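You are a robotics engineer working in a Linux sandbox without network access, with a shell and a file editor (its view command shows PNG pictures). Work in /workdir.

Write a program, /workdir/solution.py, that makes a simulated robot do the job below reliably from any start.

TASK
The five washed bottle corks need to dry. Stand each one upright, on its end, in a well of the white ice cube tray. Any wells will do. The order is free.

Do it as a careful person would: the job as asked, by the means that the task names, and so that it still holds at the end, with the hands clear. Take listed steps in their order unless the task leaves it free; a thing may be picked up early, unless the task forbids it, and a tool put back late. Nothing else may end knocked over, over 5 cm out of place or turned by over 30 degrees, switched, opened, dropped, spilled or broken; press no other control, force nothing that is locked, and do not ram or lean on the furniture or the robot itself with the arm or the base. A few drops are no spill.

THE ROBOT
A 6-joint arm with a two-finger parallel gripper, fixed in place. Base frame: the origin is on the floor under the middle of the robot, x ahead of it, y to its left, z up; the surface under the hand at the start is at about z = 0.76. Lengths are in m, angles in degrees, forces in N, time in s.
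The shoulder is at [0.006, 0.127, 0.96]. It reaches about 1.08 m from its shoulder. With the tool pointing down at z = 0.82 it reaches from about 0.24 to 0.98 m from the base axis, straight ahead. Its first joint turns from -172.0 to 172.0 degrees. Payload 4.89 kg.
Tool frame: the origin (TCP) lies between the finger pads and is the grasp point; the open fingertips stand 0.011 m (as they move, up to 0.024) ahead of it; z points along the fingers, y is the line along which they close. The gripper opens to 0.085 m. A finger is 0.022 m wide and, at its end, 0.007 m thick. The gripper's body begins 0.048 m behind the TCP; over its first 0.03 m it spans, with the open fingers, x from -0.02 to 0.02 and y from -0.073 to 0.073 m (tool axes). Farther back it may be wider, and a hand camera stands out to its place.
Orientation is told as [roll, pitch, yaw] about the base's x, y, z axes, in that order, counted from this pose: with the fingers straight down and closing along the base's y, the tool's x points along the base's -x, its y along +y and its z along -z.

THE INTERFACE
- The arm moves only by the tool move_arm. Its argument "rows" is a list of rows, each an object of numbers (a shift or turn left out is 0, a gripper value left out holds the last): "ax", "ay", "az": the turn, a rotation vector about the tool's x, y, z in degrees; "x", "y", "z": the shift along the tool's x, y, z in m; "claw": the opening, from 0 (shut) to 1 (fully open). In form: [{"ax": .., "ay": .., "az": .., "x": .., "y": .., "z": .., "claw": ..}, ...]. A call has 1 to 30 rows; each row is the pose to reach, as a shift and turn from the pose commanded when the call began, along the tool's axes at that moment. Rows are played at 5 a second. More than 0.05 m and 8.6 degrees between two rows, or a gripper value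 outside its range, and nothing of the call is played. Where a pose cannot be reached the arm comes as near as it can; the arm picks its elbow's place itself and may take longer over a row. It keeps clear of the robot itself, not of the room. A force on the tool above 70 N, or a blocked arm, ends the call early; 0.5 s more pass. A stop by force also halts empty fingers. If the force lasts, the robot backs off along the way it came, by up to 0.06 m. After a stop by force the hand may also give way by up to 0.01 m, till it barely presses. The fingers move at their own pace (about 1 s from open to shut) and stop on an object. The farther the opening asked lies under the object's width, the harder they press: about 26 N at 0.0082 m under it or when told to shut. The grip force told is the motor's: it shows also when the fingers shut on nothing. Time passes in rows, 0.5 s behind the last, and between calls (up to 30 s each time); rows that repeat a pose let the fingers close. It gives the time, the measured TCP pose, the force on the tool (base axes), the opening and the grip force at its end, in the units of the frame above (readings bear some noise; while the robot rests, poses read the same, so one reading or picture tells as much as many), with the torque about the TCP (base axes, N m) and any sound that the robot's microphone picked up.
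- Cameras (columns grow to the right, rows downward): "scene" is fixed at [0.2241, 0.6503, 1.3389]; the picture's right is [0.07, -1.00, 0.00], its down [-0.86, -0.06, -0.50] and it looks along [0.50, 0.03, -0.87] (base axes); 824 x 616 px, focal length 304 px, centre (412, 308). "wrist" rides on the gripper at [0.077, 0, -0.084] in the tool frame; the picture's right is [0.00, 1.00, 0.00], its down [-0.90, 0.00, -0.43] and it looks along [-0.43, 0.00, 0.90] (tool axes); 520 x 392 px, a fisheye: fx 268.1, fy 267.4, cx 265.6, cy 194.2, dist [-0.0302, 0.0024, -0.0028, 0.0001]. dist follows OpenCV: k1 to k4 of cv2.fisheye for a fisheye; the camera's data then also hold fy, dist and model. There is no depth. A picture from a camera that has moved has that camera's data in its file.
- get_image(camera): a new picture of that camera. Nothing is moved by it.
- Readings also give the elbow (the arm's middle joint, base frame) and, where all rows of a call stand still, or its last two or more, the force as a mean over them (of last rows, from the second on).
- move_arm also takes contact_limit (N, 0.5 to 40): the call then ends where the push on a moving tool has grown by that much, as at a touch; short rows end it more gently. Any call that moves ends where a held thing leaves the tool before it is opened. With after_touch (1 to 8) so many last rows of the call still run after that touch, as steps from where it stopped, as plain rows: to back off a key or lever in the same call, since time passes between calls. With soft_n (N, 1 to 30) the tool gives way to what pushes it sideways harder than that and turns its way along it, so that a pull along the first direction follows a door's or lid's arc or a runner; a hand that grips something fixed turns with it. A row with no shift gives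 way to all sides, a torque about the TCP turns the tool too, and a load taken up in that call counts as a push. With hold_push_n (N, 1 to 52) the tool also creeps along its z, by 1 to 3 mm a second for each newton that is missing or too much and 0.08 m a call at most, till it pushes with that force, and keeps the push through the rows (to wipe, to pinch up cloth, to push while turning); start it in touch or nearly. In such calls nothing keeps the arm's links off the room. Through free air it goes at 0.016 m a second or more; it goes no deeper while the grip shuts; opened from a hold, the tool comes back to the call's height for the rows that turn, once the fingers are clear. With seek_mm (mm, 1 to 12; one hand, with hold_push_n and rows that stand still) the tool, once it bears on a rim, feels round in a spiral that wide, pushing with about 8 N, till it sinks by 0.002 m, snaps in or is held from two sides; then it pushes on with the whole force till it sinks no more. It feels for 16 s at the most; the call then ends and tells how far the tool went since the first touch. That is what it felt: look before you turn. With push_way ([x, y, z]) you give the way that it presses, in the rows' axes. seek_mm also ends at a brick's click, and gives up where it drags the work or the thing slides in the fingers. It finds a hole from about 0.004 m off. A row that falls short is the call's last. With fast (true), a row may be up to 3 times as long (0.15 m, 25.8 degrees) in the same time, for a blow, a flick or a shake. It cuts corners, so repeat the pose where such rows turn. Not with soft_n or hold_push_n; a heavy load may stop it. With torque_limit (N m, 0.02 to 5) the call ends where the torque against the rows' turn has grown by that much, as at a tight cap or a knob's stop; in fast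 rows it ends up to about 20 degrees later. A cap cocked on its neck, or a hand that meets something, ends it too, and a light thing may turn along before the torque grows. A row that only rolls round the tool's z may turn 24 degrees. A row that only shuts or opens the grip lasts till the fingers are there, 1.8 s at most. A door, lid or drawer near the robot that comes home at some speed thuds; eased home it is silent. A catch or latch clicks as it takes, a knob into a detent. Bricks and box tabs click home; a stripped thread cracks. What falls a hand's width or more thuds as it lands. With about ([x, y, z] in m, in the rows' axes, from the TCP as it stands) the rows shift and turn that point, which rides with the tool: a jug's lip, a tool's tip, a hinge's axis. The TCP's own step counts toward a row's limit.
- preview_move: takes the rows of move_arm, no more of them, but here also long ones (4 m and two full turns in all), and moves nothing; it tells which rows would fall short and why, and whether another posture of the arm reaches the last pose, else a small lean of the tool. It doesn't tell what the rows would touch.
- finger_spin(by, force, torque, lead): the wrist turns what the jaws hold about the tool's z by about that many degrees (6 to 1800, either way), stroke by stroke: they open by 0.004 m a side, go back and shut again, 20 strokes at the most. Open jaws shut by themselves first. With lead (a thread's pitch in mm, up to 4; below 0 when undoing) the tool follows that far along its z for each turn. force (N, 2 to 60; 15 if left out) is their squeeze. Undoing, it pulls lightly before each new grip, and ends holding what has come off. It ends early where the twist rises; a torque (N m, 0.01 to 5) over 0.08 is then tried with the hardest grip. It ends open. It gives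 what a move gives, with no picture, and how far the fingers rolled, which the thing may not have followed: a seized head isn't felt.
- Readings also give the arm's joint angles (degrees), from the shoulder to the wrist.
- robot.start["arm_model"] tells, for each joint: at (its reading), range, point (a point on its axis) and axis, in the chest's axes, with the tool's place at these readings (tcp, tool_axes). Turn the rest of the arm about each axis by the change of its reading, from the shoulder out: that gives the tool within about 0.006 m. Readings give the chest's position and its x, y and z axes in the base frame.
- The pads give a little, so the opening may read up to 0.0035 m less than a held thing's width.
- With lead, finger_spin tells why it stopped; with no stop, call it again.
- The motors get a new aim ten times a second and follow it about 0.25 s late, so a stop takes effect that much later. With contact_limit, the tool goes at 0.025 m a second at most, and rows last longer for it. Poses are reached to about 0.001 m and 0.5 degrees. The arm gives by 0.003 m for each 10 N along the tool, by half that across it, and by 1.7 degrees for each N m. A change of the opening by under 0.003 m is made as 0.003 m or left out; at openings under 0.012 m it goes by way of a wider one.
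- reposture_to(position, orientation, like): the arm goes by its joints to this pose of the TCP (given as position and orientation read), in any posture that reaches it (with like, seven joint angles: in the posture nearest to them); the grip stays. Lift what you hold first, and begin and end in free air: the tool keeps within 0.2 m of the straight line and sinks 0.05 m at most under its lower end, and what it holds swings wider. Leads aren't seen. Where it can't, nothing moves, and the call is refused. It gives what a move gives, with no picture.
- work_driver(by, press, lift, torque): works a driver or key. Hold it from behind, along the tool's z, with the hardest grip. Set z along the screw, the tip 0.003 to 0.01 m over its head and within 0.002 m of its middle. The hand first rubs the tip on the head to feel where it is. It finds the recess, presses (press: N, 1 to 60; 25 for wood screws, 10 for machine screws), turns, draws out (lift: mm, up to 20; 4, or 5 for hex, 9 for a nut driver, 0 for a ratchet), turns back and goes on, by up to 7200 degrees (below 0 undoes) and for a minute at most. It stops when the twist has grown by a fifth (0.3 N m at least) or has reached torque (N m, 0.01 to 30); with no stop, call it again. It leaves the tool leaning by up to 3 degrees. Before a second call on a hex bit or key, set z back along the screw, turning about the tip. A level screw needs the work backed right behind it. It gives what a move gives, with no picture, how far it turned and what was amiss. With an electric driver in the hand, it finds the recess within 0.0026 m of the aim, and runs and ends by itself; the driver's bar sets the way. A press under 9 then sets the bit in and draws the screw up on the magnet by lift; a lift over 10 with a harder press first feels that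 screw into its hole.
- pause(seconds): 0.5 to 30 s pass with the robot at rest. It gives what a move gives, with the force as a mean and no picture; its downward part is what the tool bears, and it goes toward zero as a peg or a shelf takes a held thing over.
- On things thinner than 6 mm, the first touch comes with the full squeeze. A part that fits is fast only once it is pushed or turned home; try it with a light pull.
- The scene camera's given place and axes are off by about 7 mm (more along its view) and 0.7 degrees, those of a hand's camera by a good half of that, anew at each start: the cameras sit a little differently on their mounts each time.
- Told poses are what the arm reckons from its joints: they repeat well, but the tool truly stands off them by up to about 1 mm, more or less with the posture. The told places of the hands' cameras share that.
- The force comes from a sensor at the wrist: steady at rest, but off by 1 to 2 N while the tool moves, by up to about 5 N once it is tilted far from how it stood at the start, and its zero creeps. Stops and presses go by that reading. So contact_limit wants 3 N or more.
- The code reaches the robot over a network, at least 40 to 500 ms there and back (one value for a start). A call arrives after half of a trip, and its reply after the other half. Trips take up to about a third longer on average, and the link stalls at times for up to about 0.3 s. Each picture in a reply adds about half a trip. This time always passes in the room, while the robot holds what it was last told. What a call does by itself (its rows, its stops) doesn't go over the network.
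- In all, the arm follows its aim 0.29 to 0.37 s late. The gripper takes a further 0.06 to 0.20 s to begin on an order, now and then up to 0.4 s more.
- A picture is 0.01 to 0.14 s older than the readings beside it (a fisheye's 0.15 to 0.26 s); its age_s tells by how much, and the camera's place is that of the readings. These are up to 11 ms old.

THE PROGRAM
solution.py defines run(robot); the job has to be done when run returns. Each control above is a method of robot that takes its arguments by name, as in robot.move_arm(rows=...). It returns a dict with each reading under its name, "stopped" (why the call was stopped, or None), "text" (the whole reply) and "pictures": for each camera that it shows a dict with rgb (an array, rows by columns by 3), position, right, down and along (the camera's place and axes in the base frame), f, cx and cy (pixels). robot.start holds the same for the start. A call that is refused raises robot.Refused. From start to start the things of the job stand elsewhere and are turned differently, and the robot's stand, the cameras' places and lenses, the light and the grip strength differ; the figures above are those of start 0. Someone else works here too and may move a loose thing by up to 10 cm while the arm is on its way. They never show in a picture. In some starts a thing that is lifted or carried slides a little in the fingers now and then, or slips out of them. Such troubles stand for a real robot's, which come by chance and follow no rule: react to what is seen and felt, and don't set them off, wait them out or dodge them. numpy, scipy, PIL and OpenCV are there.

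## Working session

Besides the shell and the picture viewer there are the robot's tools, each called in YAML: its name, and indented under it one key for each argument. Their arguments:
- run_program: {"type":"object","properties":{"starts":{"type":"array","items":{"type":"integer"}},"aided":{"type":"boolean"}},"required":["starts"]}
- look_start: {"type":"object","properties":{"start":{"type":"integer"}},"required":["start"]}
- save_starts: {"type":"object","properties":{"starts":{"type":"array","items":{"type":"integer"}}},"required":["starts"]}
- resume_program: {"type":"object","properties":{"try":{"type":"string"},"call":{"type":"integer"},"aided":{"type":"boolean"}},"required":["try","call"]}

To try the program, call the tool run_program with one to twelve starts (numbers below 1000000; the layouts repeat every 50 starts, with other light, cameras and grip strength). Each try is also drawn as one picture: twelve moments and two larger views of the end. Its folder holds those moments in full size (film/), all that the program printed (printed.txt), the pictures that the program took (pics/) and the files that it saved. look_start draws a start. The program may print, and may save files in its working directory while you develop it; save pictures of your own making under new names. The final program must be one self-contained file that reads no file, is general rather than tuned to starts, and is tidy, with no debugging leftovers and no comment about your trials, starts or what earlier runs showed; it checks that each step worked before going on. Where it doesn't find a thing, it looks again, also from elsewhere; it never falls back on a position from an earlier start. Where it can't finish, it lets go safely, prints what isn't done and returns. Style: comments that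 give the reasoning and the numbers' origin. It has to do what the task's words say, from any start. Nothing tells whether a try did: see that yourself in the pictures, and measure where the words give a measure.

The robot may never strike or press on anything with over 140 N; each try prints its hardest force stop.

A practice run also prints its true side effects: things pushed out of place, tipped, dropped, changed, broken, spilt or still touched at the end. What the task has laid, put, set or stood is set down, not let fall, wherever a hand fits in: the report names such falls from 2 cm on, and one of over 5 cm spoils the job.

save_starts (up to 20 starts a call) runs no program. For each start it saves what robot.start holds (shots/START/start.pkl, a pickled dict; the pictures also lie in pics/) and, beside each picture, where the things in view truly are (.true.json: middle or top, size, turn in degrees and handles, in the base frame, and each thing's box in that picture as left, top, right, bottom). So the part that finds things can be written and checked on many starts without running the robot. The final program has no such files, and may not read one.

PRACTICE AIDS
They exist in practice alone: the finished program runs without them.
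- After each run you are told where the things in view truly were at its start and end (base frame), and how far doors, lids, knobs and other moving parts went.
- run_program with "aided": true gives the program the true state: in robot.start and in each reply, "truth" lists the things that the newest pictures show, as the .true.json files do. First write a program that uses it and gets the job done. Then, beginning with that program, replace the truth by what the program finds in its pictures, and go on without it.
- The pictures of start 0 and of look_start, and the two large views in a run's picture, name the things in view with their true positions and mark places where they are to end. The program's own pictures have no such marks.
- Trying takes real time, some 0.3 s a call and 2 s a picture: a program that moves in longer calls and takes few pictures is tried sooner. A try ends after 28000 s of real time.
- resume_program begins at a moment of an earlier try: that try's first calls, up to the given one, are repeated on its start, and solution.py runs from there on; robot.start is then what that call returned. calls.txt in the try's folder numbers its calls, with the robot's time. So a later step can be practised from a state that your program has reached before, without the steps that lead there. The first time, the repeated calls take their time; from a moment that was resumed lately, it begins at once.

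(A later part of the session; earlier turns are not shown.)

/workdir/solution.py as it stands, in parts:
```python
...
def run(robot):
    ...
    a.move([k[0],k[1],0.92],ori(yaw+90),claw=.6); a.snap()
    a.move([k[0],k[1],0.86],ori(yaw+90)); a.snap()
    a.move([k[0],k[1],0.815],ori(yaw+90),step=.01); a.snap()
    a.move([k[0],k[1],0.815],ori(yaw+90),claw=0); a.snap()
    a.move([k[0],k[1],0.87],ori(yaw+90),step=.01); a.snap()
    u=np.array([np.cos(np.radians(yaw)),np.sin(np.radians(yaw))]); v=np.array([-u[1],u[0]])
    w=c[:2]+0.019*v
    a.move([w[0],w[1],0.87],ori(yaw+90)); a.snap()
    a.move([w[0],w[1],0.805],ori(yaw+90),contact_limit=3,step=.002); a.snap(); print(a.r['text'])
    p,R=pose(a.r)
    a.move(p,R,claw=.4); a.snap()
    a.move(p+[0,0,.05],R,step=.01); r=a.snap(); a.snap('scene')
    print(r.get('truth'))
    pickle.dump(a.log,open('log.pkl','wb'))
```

```bash
cd /workdir; sed -i 's/a.move(\[w\[0\],w\[1\],0.805\],ori(yaw+90),contact_limit=3,step=.002)/a.move([w[0],w[1],0.805],ori(yaw+90),contact_limit=3,step=.0025)/' solution.py; cat runs/003_start0/printed.txt | head -40; ls runs/003_start0 runs/003_start0/pics; cat runs/003_start0/calls.txt | head
```

```text
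t 2.8 want [0.284 0.653 0.95 ] got [0.284, 0.6531, 0.9497] [0.1, 0.0, -0.1] F [0.8, 0.0, 0.3] w 0.0853 0.1 None []
taken dict_keys(['stopped', 'text', 'taken', 'truth', 'pictures'])
t 5.1 want [0.284 0.653 0.88 ] got [0.2842, 0.6534, 0.8801] [-0.2, 0.2, 54.2] F [0.4, 0.1, 0.2] w 0.0853 0.0 None []
t 8.4 want [0.284 0.653 0.88 ] got [0.2842, 0.6527, 0.8804] [-0.1, 0.1, 143.7] F [0.2, 0.2, 0.0] w 0.0853 0.0 None []
t 11.8 want [0.284 0.653 0.85 ] got [0.2833, 0.6528, 0.8492] [0.1, 0.2, 54.2] F [0.0, -0.2, 0.4] w 0.0853 0.0 None []
{'stopped': None, 'text': 'would fall short: row 2 (row 2: joint 3 at its end (1 is at the shoulder); short by 0.559 m and 0.0 degrees; no clear posture reaches the last pose from here)', 'would fall short': 'row 2 (row 2: joint 3 at its end (1 is at the shoulder); short by 0.559 m and 0.0 degrees; no clear posture reaches the last pose from here)', 'truth': [{'name': 'cork', 'centre': [0.791, 0.547, 0.78], 'size': [0.023, 0.022, 0.04], 'yaw': -138.0, 'tilt': 0, 'foot_top_z': [0.76, 0.8]}, {'name': 'ice cube tray', 'centre': [0.284, 0.653, 0.776], 'size': [0.27, 0.105, 0.032], 'yaw': -36.0, 'tilt': 0, 'foot_top_z': [0.76, 0.792]}, {'name': 'cork', 'centre': [0.49, 0.6, 0.78], 'size': [0.023, 0.022, 0.04], 'yaw': 62.0, 'tilt': 0, 'foot_top_z': [0.76, 0.8]}, {'name': 'cork', 'centre': [0.665, 0.375, 0.78], 'size': [0.023, 0.022, 0.04], 'yaw': -6.0, 'tilt': 0, 'foot_top_z': [0.76, 0.8]}, {'name': 'cork', 'centre': [0.567, 0.578, 0.78], 'size': [0.023, 0.022, 0.04], 'yaw': -71.0, 'tilt': 0, 'foot_top_z': [0.76, 0.8]}, {'name': 'cork', 'centre': [0.373, 0.453, 0.78], 'size': [0.023, 0.022, 0.04], 'yaw': 138.0, 'tilt': 0, 'foot_top_z': [0.76, 0.8]}, {'name': 'spoon', 'centre': [0.27, 0.91, 0.764], 'size': [0.195, 0.034, 0.008], 'yaw': 0.0, 'tilt': 0, 'foot_top_z':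 [0.76, 0.768]}, {'name': 'round loaf', 'centre': [0.5, 0.9, 0.812], 'size': [0.189, 0.19, 0.104], 'yaw': -90.0, 'tilt': 0, 'foot_top_z': [0.76, 0.864]}, {'name': 'breakfast bowl', 'centre': [0.27, 1.03, 0.792], 'size': [0.136, 0.129, 0.063], 'yaw': 23.0, 'tilt': 0, 'foot_top_z': [0.76, 0.823]}], 'pictures': {}}
t 14.1 want [0.45 0.5  0.85] got [0.4501, 0.4998, 0.8498] [0.4, -0.2, 44.9] F [0.5, -0.1, -0.1] w 0.0432 0.0 None []
t 15.3 want [0.45  0.5   0.795] got [0.4502, 0.5, 0.795] [-0.1, 0.1, 44.9] F [0.2, -0.3, 0.5] w 0.0432 0.2 None []
t 17.8 want [0.45  0.5   0.775] got [0.4502, 0.4999, 0.7822] [-0.1, 0.1, 44.9] F [0.3, 0.0, 0.6] w 0.0432 0.1 stopped in row 9: the force on the tool changed by as much as was asked; the commanded pose now lies on the row's line, as far along as the tool got []
t 19.1 want [0.45 0.5  0.85] got [0.4494, 0.4999, 0.8496] [-0.1, -0.1, 45.4] F [0.1, -0.2, -0.5] w 0.0432 0.0 None []
t 20.8 want [0.45 0.5  0.85] got [0.4503, 0.5, 0.8498] [-0.1, 0.0, 44.9] F [0.2, 0.1, -0.5] w 0.022 0.1 None []
t 22.0 want [0.45  0.5   0.795] got [0.4507, 0.5001, 0.7957] [-0.1, 0.0, 44.9] F [0.1, -0.3, 0.3] w 0.022 0.1 None []
t 24.3 want [0.45  0.5   0.775] got [0.4502, 0.5, 0.7842] [-0.1, 0.0, 44.9] F [0.0, 0.1, 0.5] w 0.022 0.2 stopped in row 9: the force on the tool changed by as much as was asked; the commanded pose now lies on the row's line, as far along as the tool got []
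t 25.6 want [0.45 0.5  0.85] got [0.45, 0.4999, 0.8497] [0.3, -0.3, 44.9] F [0.0, -0.1, -0.4] w 0.022 0.1 None []
t 27.2 want [0.49 0.6  0.92] got [0.4896, 0.6003, 0.9194] [-0.2, 0.3, 54.1] F [-0.1, -0.6, -0.3] w 0.0513 0.1 None []
t 28.5 want [0.49 0.6  0.86] got [0.4903, 0.6, 0.8609] [0.2, -0.2, 54.1] F [0.0, -0.4, 0.2] w 0.0513 0.1 None []
t 30.5 want [0.49  0.6   0.815] got [0.4896, 0.6001, 0.8148] [0.1, -0.2, 54.1] F [-0.1, -0.3, -0.1] w 0.0513 0.1 None []
t 32.3 want [0.49  0.6   0.815] got [0.4898, 0.6002, 0.8149] [-0.2, 0.1, 54.1] F [-0.2, -0.2, 0.2] w 0.0223 25.7 None []
t 34.4 want [0.49 0.6  0.87] got [0.491, 0.6002, 0.8704] [0.2, 0.4, 54.1] F [-0.2, -0.1, -0.9] w 0.0223 25.3 None []
t 36.5 want [0.2952 0.6684 0.87  ] got [0.2951, 0.6693, 0.8688] [0.1, -0.3, 53.6] F [0.1, -0.2, -0.3] w 0.0223 25.9 None []
Traceback (most recent call last):
  File "solution.py", line 45, in run
    a.move([w[0],w[1],0.805],ori(yaw+90),contact_limit=3,step=.002); a.snap(); print(a.r['text'])
    ~~~~~~^^^^^^^^^^^^^^^^^^^^^^^^^^^^^^^^^^^^^^^^^^^^^^^^^^^^^^^^^
  File "solution.py", line 16, in move
    s.r=s.robot.move_arm(rows=rows,**kw); r=s.r
        ~~~~~~~~~~~~~~~~^^^^^^^^^^^^^^^^
Refused: the rows must be a list of 1 to 30 entries
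runs/003_start0:
calls.txt
film
film.png
pics
printed.txt
solution.py

runs/003_start0/pics:
000_scene.json
000_scene.png
000_wrist.json
000_wrist.png
002_wrist.json
002_wrist.png
005_wrist.json
005_wrist.png
007_wrist.json
007_wrist.png
010_wrist.json
010_wrist.png
011_scene.json
011_scene.png
017_wrist.json
017_wrist.png
023_wrist.json
023_wrist.png
026_wrist.json
026_wrist.png
028_wrist.json
028_wrist.png
031_wrist.json
031_wrist.png
033_wrist.json
033_wrist.png
035_wrist.json
035_wrist.png
038_wrist.json
038_wrist.png
1 2.8 s move_arm
2 2.9 s get_image
3 5.1 s move_arm
4 5.2 s get_image
5 8.4 s move_arm
6 8.5 s get_image
7 11.8 s move_arm
8 11.8 s get_image
9 12.0 s get_image
10 12.2 s preview_move
```

run_program:
  starts: [0]
  aided: true

```text
start 0: the program ran to its end; ended at 46 s after 39 calls; force stops 0; side effects: none; picture: runs/004_start0/film.png
truly, at the start (base frame, m): cork middle [0.791, 0.547, 0.78], turned -138.0 degrees; ice cube tray middle [0.284, 0.653, 0.776], turned -36.0 degrees; cork middle [0.49, 0.6, 0.78], turned 62.0 degrees; cork middle [0.665, 0.375, 0.78], turned -6.0 degrees; cork middle [0.567, 0.578, 0.78], turned -71.0 degrees; cork middle [0.373, 0.453, 0.78], turned 138.0 degrees
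truly, at the end (base frame, m): cork middle [0.791, 0.547, 0.78], turned -138.0 degrees; ice cube tray middle [0.284, 0.653, 0.776], turned -36.0 degrees; cork middle [0.295, 0.668, 0.784], turned 61.0 degrees; cork middle [0.665, 0.375, 0.78], turned -6.0 degrees; cork middle [0.567, 0.578, 0.78], turned -71.0 degrees; cork middle [0.373, 0.453, 0.78], turned 138.0 degrees; spoon middle [0.27, 0.91, 0.764], turned 0.0 degrees; round loaf middle [0.5, 0.9, 0.812], turned -90.0 degrees; breakfast bowl middle [0.27, 1.03, 0.792], turned 23.0 degrees
8702] [-0.1, 0.1, 53.6] F [-0.1, -0.4, -0.2] w 0.0223 25.3 None []
t 36.4 want [0.2952 0.6684 0.87  ] got [0.2945, 0.6678, 0.8694] [-0.1, 0.1, 54.1] F [-0.1, 0.0, -0.1] w 0.0223 25.9 None []
t 41.7 want [0.2952 0.6684 0.805 ] got [0.2953, 0.6681, 0.8188] [-0.1, 0.1, 54.1] F [0.2, -0.3, 0.1] w 0.0223 26.1 stopped in row 23: the force on the tool changed by as much as was asked; the commanded pose now lies on the row's line, as far along as the tool got []
time: 41.7
position: [0.2953, 0.6681, 0.8188]
orientation: [-0.1, 0.1, 54.1]
ft_force: [0.2, -0.3, 0.1]
torque: [0.05, -0.01, 0.02]
gripper_width: 0.0223
grip_force: 26.1
joint angles: [59.7, 40.2, 0.0, 84.6, 124.6, 90.1, 5.7]
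elbow: [0.1918, 0.2399, 1.2851]
joints allow a turn about the tool's z of: [170.0, -180.0]
chest position: [0.0001, -0.0002, 0.9599]
chest axes: [[1.0, 0.0, 0.0], [0.0, 1.0, 0.0], [0.0, 0.0, 1.0]]
stopped in row 23: the force on the tool changed by as much as was asked; the commanded pose now lies on the row's line, as far along as the tool got
t 43.2 want [0.2953 0.6681 0.8188] got [0.2953, 0.6681, 0.8189] [-0.1, 0.1, 54.1] F [0.2, -0.2, -0.1] w 0.0339 0.1 None []
t 45.2 want [0.2953 0.6681 0.8688] got [0.2951, 0.6679, 0.8685] [-0.1, 0.1, 54.1] F [0.1, -0.1, -0.8] w 0.0339 0.1 None []
[{'name': 'cork', 'centre': [0.791, 0.547, 0.78], 'size': [0.023, 0.022, 0.04], 'yaw': -138.0, 'tilt': 0, 'foot_top_z': [0.76, 0.8]}, {'name': 'ice cube tray', 'centre': [0.284, 0.653, 0.776], 'size': [0.27, 0.105, 0.032], 'yaw': -36.0, 'tilt': 0, 'foot_top_z': [0.76, 0.792]}, {'name': 'cork', 'centre': [0.295, 0.668, 0.784], 'size': [0.023, 0.022, 0.04], 'yaw': 61.0, 'tilt': 0, 'foot_top_z': [0.764, 0.804]}, {'name': 'cork', 'centre': [0.665, 0.375, 0.78], 'size': [0.023, 0.022, 0.04], 'yaw': -6.0, 'tilt': 0, 'foot_top_z': [0.76, 0.8]}, {'name': 'cork', 'centre': [0.567, 0.578, 0.78], 'size': [0.023, 0.022, 0.04], 'yaw': -71.0, 'tilt': 0, 'foot_top_z': [0.76, 0.8]}, {'name': 'cork', 'centre': [0.373, 0.453, 0.78], 'size': [0.023, 0.022, 0.04], 'yaw': 138.0, 'tilt': 0, 'foot_top_z': [0.76, 0.8]}, {'name': 'spoon', 'centre': [0.27, 0.91, 0.764], 'size': [0.195, 0.034, 0.008], 'yaw': 0.0, 'tilt': 0, 'foot_top_z': [0.76, 0.768]}, {'name': 'round loaf', 'centre': [0.5, 0.9, 0.812], 'size': [0.189, 0.19, 0.104], 'yaw': -90.0, 'tilt': 0, 'foot_top_z': [0.76, 0.864]}, {'name': 'breakfast bowl', 'centre': [0.27, 1.03, 0.792], 'size': [0.136, 0.129, 0.063], 'yaw': 23.0, 'tilt': 0, 'foot_top_z': [0.76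, 0.823]}]
```

```bash
cd /workdir; python3 -c "
import pickle, numpy as np, cv2
L=pickle.load(open('runs/004_start0/log.pkl','rb'))
W=[r['pictures']['wrist']['rgb'][...,::-1] for c,r,_ in L if c=='wrist']
print(len(W))
sel=[W[i] for i in (0,1,2,3,6,7,8,9,10,11,12,14)]
cv2.imwrite('my/a.png', np.vstack([np.hstack(sel[i*3:i*3+3]) for i in range(4)]))
S=[r['pictures']['scene']['rgb'][...,::-1] for c,r,_ in L if c=='scene']
cv2.imwrite('my/b.png', np.hstack(S))
print(L[0][1]['pictures']['wrist'].keys())
"; ls runs/004_start0 runs/004_start0/film
```

```text
15
dict_keys(['position', 'right', 'down', 'along', 'f', 'cx', 'cy', 'fy', 'dist', 'model', 'age_s', 'rgb'])
runs/004_start0:
calls.txt
film
film.png
log.pkl
pics
printed.txt
solution.py

runs/004_start0/film:
00_0s.png
01_5s.png
02_12s.png
03_12s.png
04_18s.png
05_24s.png
06_24s.png
07_30s.png
08_36s.png
09_42s.png
10_45s.png
11_46s.png
```

View /workdir/my/a.png

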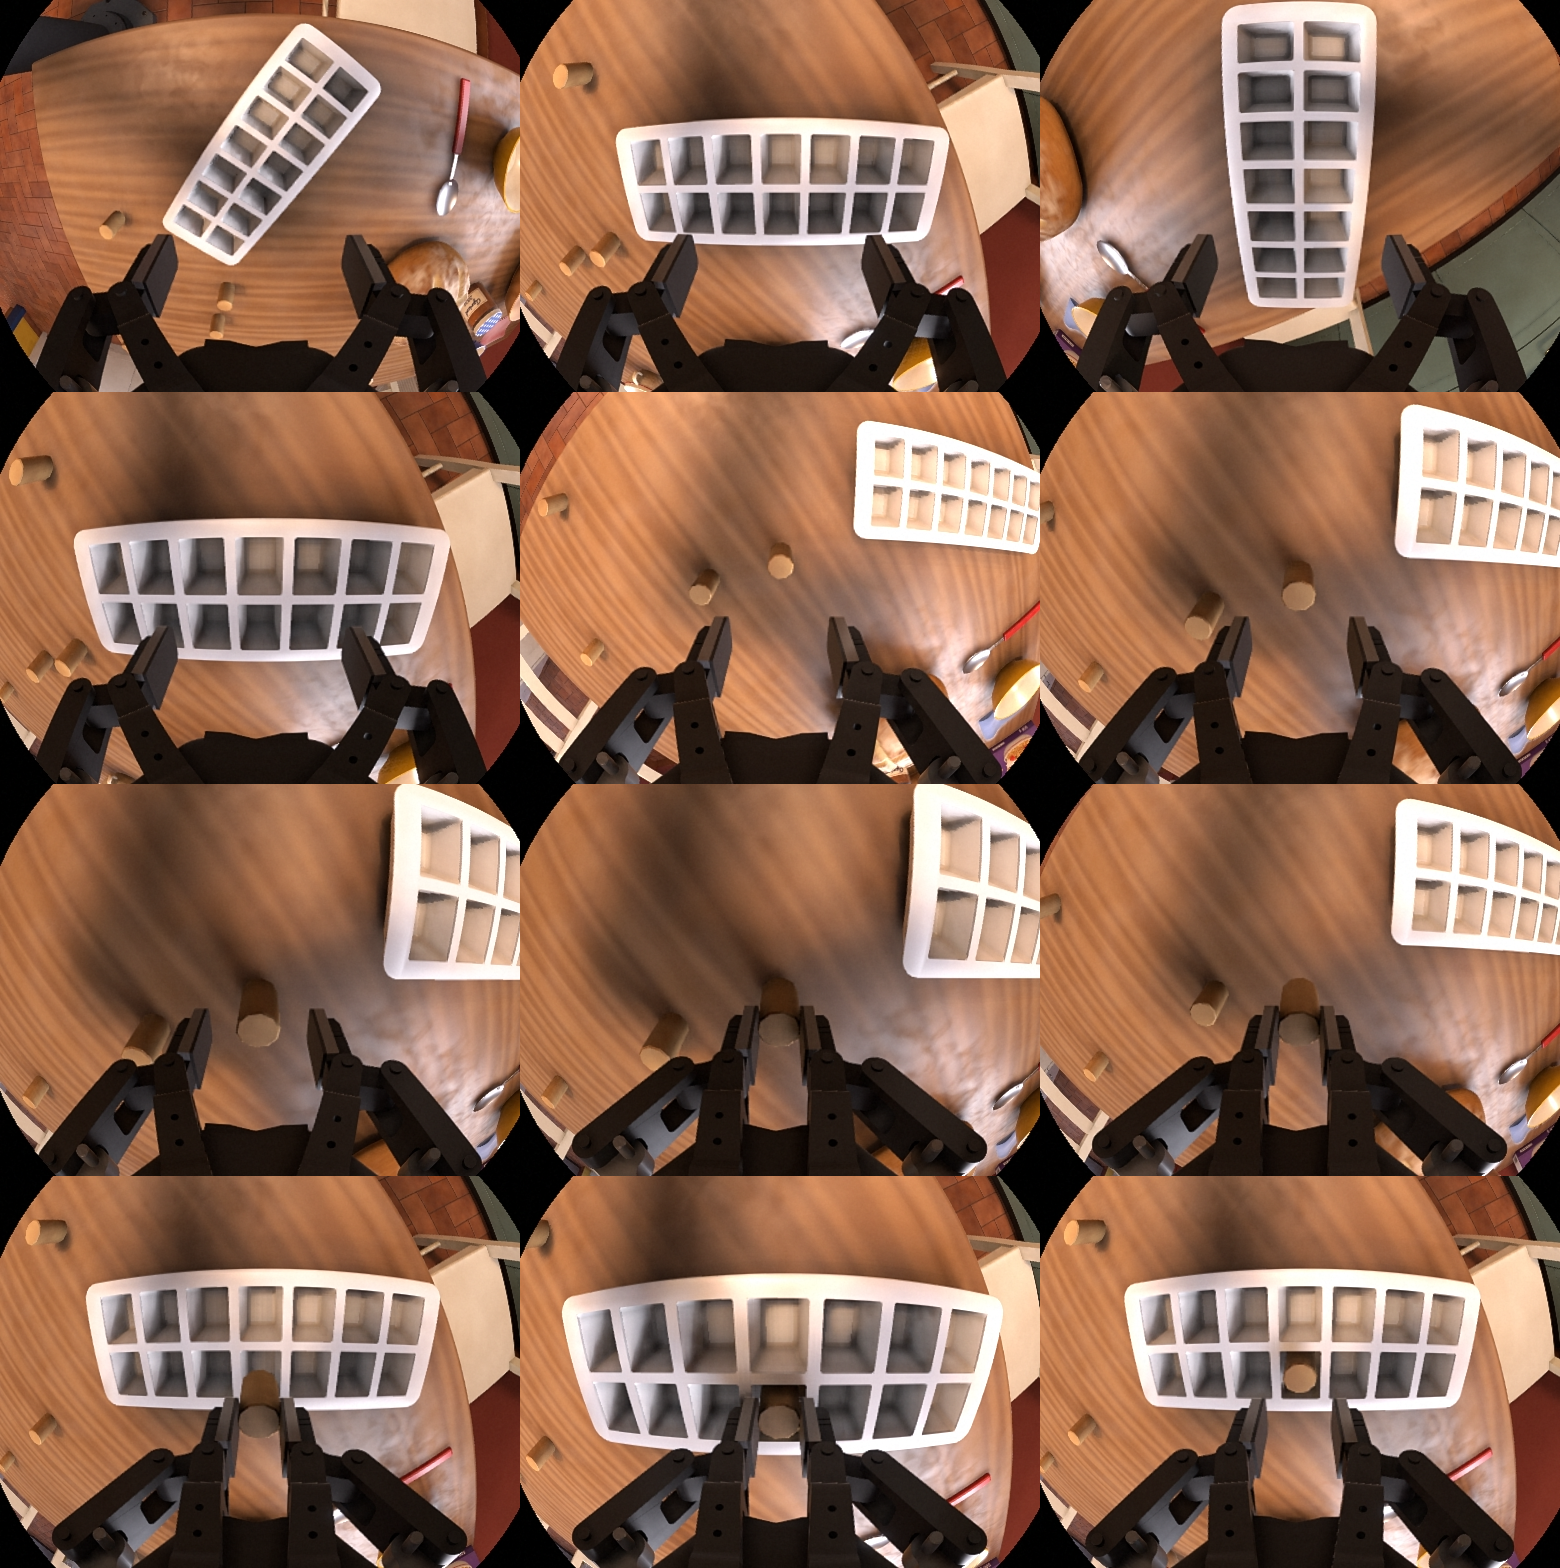

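View /workdir/runs/004_start0/film.png

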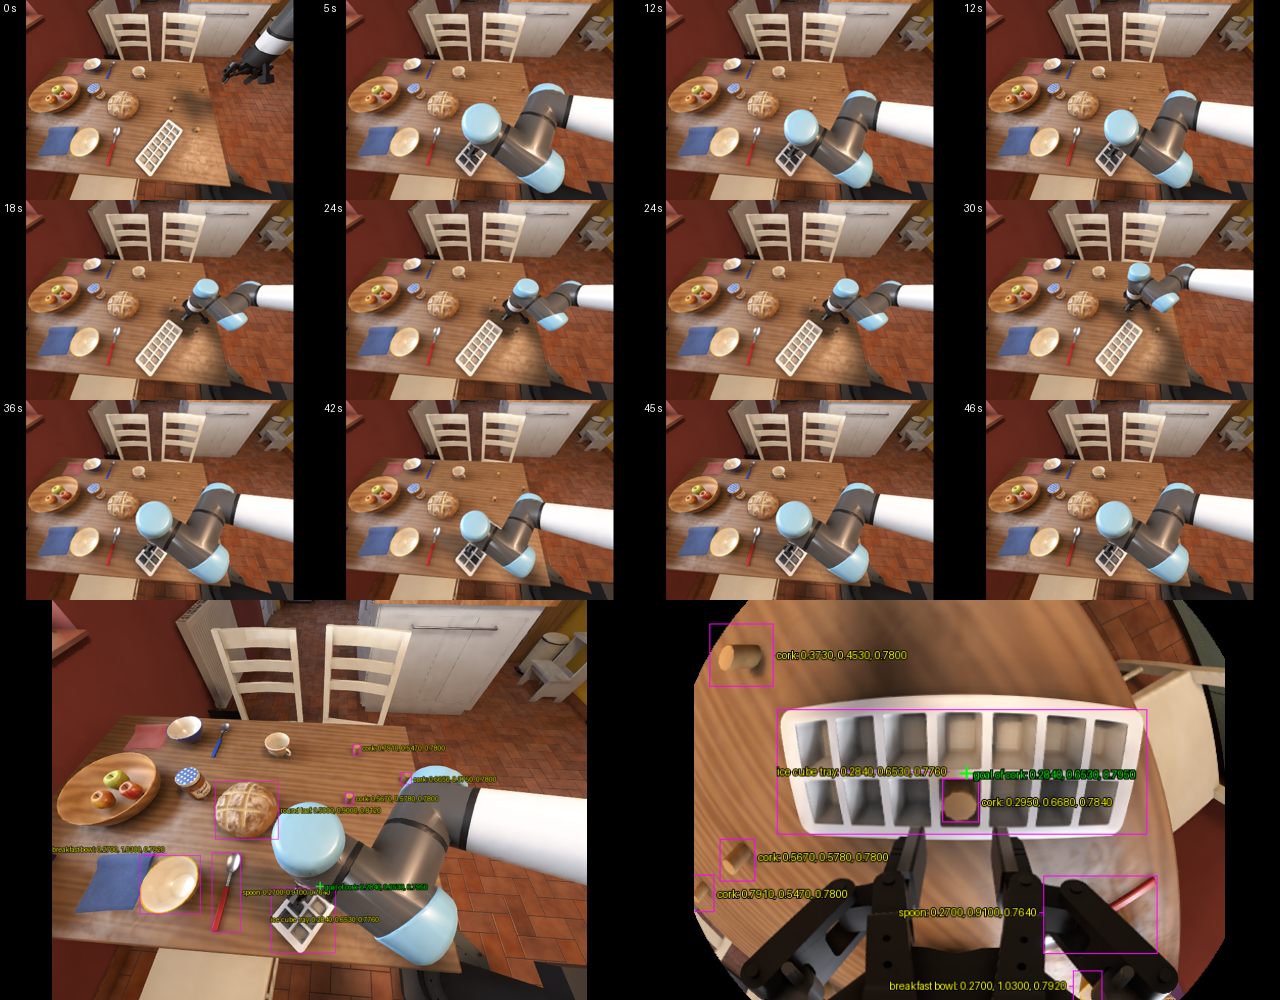

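```bash
cd /workdir; cat > geo0.py <<'EOF'
import numpy as np, cv2
def project(c,P):
    R=np.array([c['right'],c['down'],c['along']]); q=(P-np.array(c['position']))@R.T
    if c.get('model')=='fisheye':
        r=np.hypot(q[...,0],q[...,1])+1e-9; th=np.arctan2(r,q[...,2]); k=c['dist']; t2=th*th
        s=th*(1+t2*(k[0]+t2*(k[1]+t2*(k[2]+t2*k[3]))))/r
    else: s=1/np.maximum(q[...,2],1e-3)
    return np.stack([c['cx']+c['f']*s*q[...,0], c['cy']+c.get('fy',c['f'])*s*q[...,1]],-1)
EOF
python3 -c "
import pickle, numpy as np, cv2
from geo0 import *
L=pickle.load(open('runs/004_start0/log.pkl','rb'))
W=[r['pictures']['wrist'] for c,r,_ in L if c=='wrist']
out=[]
for i in (1,2,12):
    c=W[i]; a=np.radians(-36); u=np.array([np.cos(a),np.sin(a),0]); v=np.array([-u[1],u[0],0])
    X,Y=np.meshgrid(np.arange(-.15,.15,.00025),np.arange(-.065,.065,.00025))
    P=np.array([.284,.653,.792])+X[...,None]*u+Y[...,None]*v
    uv=project(c,P).astype(np.float32)
    im=cv2.remap(c['rgb'][...,::-1],uv[...,0],uv[...,1],cv2.INTER_CUBIC); out.append(im)
    g=im.astype(float).mean(2)
    from scipy.signal import find_peaks
    px=np.abs(np.gradient(g[150:220].mean(0))); pk=find_peaks(px,height=2.5,distance=8)[0]; print(np.round(X[0,pk]*1000,1))
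    py=np.abs(np.gradient(g[:,570:630].mean(1))); pk=find_peaks(py,height=2,distance=8)[0]; print(np.round(Y[pk,0]*1000,1))
cv2.imwrite('my/a.png',np.vstack(out[:2]))
"
```

```text
[-145.5 -136.2 -123.2 -109.   -82.   -75.7  -48.7  -42.5  -18.5  -15.7
   -9.2   10.3   13.    17.8   24.    39.    42.    46.3   51.3   57.5
   67.8   74.    77.5   84.5   90.8   96.3  109.   112.3  117.8  132.3]
[-49.5 -38.2 -34.  -17.7  -2.2   4.   18.5  40.   50.5]
[-114.2  -86.7  -80.5  -53.2  -47.   -19.5  -13.    13.8   19.8   47.
   53.5   57.    59.    61.8   74.5   77.3   80.5   86.8   90.   102.8
  105.8  108.   113.8  129.5]
[-45.2 -34.2 -29.7 -27.2 -25.2  -3.5   1.3   7.5   9.5  38.3  43.5  52.
  54.3]
[-128.5 -126.2 -124.  -122.  -120.  -106.2  -80.   -74.   -47.7  -42.
  -28.5  -15.5   -9.5   -6.2   -3.     8.8   11.5   16.8   22.8   34.8
   43.    49.    55.    69.3   73.    77.5   81.5   87.5  105.8  110.8
  114.   127.8]
[-48.7 -38.  -35.2 -18.5  -4.2   2.8   9.3  14.8  35.3  37.8  42.8  48. ]
```

View /workdir/my/a.png

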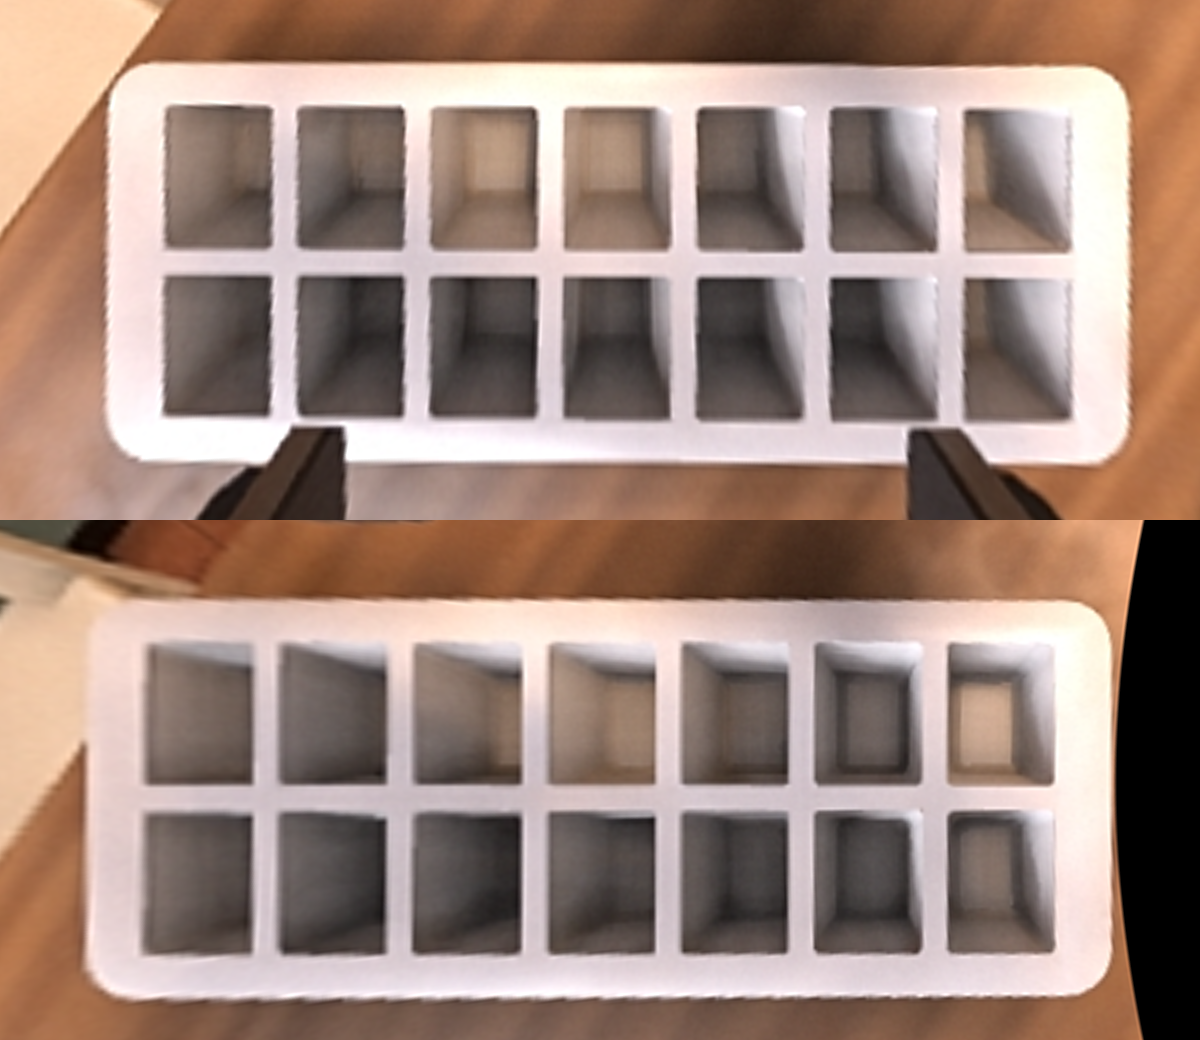

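```bash
cd /workdir; cat > solution.py <<'EOF'
import numpy as np, pickle, time
from collections import namedtuple
from scipy.spatial.transform import Rotation as Rot
DOWN=np.diag([-1.,1,-1])
Pose=namedtuple('Pose','p yaw lean')
def wrap(a): return (a+180)%360-180
def axes(yaw,lean): return Rot.from_euler('ZY',[yaw,lean],degrees=True).as_matrix()@DOWN
AX=np.array([.06,0])
def bearing(p): return np.degrees(np.arctan2(p[1]-AX[1],p[0]-AX[0]))
def joints(pose):
    R=axes(pose.yaw,pose.lean); c=pose.p-.242*R[:,2]-[AX[0],AX[1],.96]
    rho=np.hypot(c[0],c[1]); j1=np.arctan2(c[1],c[0])-np.arcsin(min(1,.134/rho))
    m=np.array([-np.sin(j1),np.cos(j1),0]); a=np.cross(R[:,2],m); n=np.linalg.norm(a); a/=n
    span=np.linalg.norm(c-.134*m-.1*a)
    j6=np.degrees(np.arctan2(a@R[:,1],-a@R[:,0]))
    return span,j6,n
def ok(pose):
    s,j6,n=joints(pose); return .25<s<.806 and abs(j6)<168 and n>.5
class A:
    def __init__(s,robot):
        s.robot=robot; s.r=robot.start; s.log=[]; s.pose=Pose(np.array(s.r['position']),s.r['orientation'][2],0.); s.truth=robot.start['truth']
    def move(s,to,claw=None,step=.04,settle=2,**kw):
        p0=np.array(s.r['position']); Ra=Rot.from_euler('xyz',s.r['orientation'],degrees=True).as_matrix()@DOWN
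        a=s.pose; dy=wrap(to.yaw-a.yaw)
        dj=joints(to)[1]-joints(a)[1]; db=wrap(bearing(to.p)-bearing(a.p))
        dy+=360*round((db-dj-dy)/360)
        n=int(max(1,np.ceil(1.5*max(np.linalg.norm(to.p-p0)/step,np.hypot(dy,to.lean-a.lean)/8))))
        t=np.arange(1,n+1)/n; t=t*t*(3-2*t); t=np.r_[t,np.ones(settle)]
        P=[(p0+(to.p-p0)*k,axes(a.yaw+dy*k,a.lean+(to.lean-a.lean)*k)) for k in t]
        for i in range(0,len(P),30):
            rows=[dict(zip(('x','y','z','ax','ay','az'),map(float,np.r_[Ra.T@(p-p0),Rot.from_matrix(Ra.T@R).as_rotvec(degrees=True)]))) for p,R in P[i:i+30]]
            if claw is not None:
                for r in rows: r['claw']=claw
            s.r=r=s.robot.move_arm(rows=rows,**kw); p0,Ra=P[i:i+30][-1]
            if r['stopped']: break
        s.pose=to if not r['stopped'] else Pose(np.array(r['position']),to.yaw,to.lean)
        s.truth=r['truth']
        print('t',r['time'],'want',np.round(to.p,4),round(wrap(to.yaw),1),to.lean,'err',np.round((r['position']-to.p)*1e3,1),r['orientation'],'j6',r['joint angles'][-1],round(joints(to)[1],1),'F',r['ft_force'],'w',r['gripper_width'],r['grip_force'],r['stopped'] or '',r.get('sound',''))
        return r
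    def snap(s,tag,cam='wrist'):
        r=s.robot.get_image(camera=cam); s.truth=r['truth']; s.log.append((tag,r['pictures'][cam],r['truth'],{k:v for k,v in s.r.items() if k not in('pictures','truth')})); return r
    def corks(s): return [t for t in s.truth if t['name']=='cork']
    def tray(s): return [t for t in s.truth if 'tray' in t['name']][0]
def tcp_for(xy,zlow,yaw,lean):
    R=axes(yaw,lean); off=.0242*R[:,2]
    if lean: off=off-.011*R[:,0]*min(1,lean/40)
    p=np.r_[xy-off[:2],zlow-.0242*R[2,2]+.011*abs(R[2,0])]
    return Pose(p,yaw,lean)
def run(robot):
    a=A(robot)
    try: job(a)
    finally: pickle.dump(a.log,open('log.pkl','wb'))
def job(a):
    c=np.array(a.tray()['centre'][:2]); b=bearing(c)
    for db,r in ((12,.55),(-12,.55),(-35,.6),(-30,.8),(-8,.8)):
        d=np.radians(b+db)
        a.move(Pose(np.r_[AX+r*np.array([np.cos(d),np.sin(d)]),1.0],b+db,0)); a.snap('survey')
    for dy,z in((0,.93),(-90,.88),(90,.88),(160,.9)):
        cc=AX+(c-AX)*min(1,.85/np.linalg.norm(c-AX))
        a.move(Pose(np.r_[cc,z],b+dy,0)); a.snap('calib')
    order=[(-3,-1),(3,-1),(0,1),(-2,1),(2,1),(-1,-1),(1,-1)]
    def wells():
        t=a.tray(); y=np.radians(t['yaw']); u=np.array([np.cos(y),np.sin(y)]); v=np.array([-u[1],u[0]])
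        return [np.array(t['centre'][:2])+u*i*.0351+v*j*.0223 for i,j in order],t['yaw']
    for it in range(9):
        W,ty=wells(); K=a.corks()
        todo=[k for k in K if k['tilt']<10 and abs(k['centre'][2]-.78)<.002]
        print('corks',[(k['centre'],k['tilt']) for k in K],'tray',a.tray()['centre'],ty)
        if not todo: break
        k=np.array(min(todo,key=lambda k:np.linalg.norm(np.array(k['centre'][:2])-c))['centre'][:2])
        def plan(k):
            for lean in (0,20,30,40,50):
                for dy in ((0,) if lean==0 else (165,-165,-155,-145,150)):
                    if all(ok(tcp_for(k,z,bearing(k)+dy,lean)) for z in (.79,.86)): return bearing(k)+dy,lean
        yaw,lean=plan(k)
        for z in (.86,.815):
            a.move(tcp_for(k,z,yaw,lean),claw=.55); a.snap('look')
        k2=min((np.array(q['centre'][:2]) for q in a.corks()),key=lambda q:np.linalg.norm(q-k))
        if np.linalg.norm(k2-k)>.002:
            print('MOVED',k,k2); a.move(tcp_for(k,.86,yaw,lean)); continue
        a.move(tcp_for(k,.7897,yaw,lean),step=.01)
        a.move(a.pose,claw=0,settle=0); a.move(tcp_for(k,.86,yaw,lean),step=.02); a.snap('held')
        def rel():
            q=min(a.corks(),key=lambda q:np.linalg.norm(np.array(q['centre'])-a.pose.p)); print('   in hand',np.round(axes(a.pose.yaw,0).T@(np.array(q['centre'])-a.r['position'])*1e3,1),q['tilt'],q['centre'])
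        rel()
        if a.r['gripper_width']<.015 or a.r['stopped']: print('LOST',a.r['text']); a.move(a.pose._replace(p=a.pose.p+[0,0,.05]),claw=.55); a.snap('lost'); continue
        free=[i for i,w in enumerate(W) if all(np.linalg.norm(np.array(q['centre'][:2])-w)>.02 for q in a.corks())]
        opts=[(abs(joints(tcp_for(W[i],.86,ty+s,lean))[1]) if lean==0 else -abs(joints(tcp_for(W[i],.86,ty+s,lean))[1]),i,ty+s) for i in free for s in (90,-90) if ok(tcp_for(W[i],.86,ty+s,lean))]
        _,i,yw=min(opts,key=lambda o:(o[1],o[0]))
        a.move(tcp_for(W[i],.86,yw,lean)); a.snap('over'); rel()
        if a.r['gripper_width']<.015 or a.r['stopped']: print('LOST',a.r['text']); a.move(a.pose._replace(p=a.pose.p+[0,0,.05]),claw=.55); a.snap('lost'); continue
        W2,ty2=wells()
        if np.linalg.norm(W2[i]-W[i])>.002: print('TRAYMOVED',W[i],W2[i]); W=W2; yw+=wrap(ty2-ty)
        a.move(tcp_for(W[i],.83,yw,lean),step=.02); rel()
        a.move(tcp_for(W[i],.790,yw,lean),step=.004,contact_limit=3,settle=0); rel()
        p=a.pose; a.move(p,claw=.38,settle=0); a.move(p._replace(p=p.p+[0,0,.066]),step=.02); a.snap('placed')
    print('END',[(k['centre'],k['tilt']) for k in a.corks()])
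EOF
```

```text
(no output)
```

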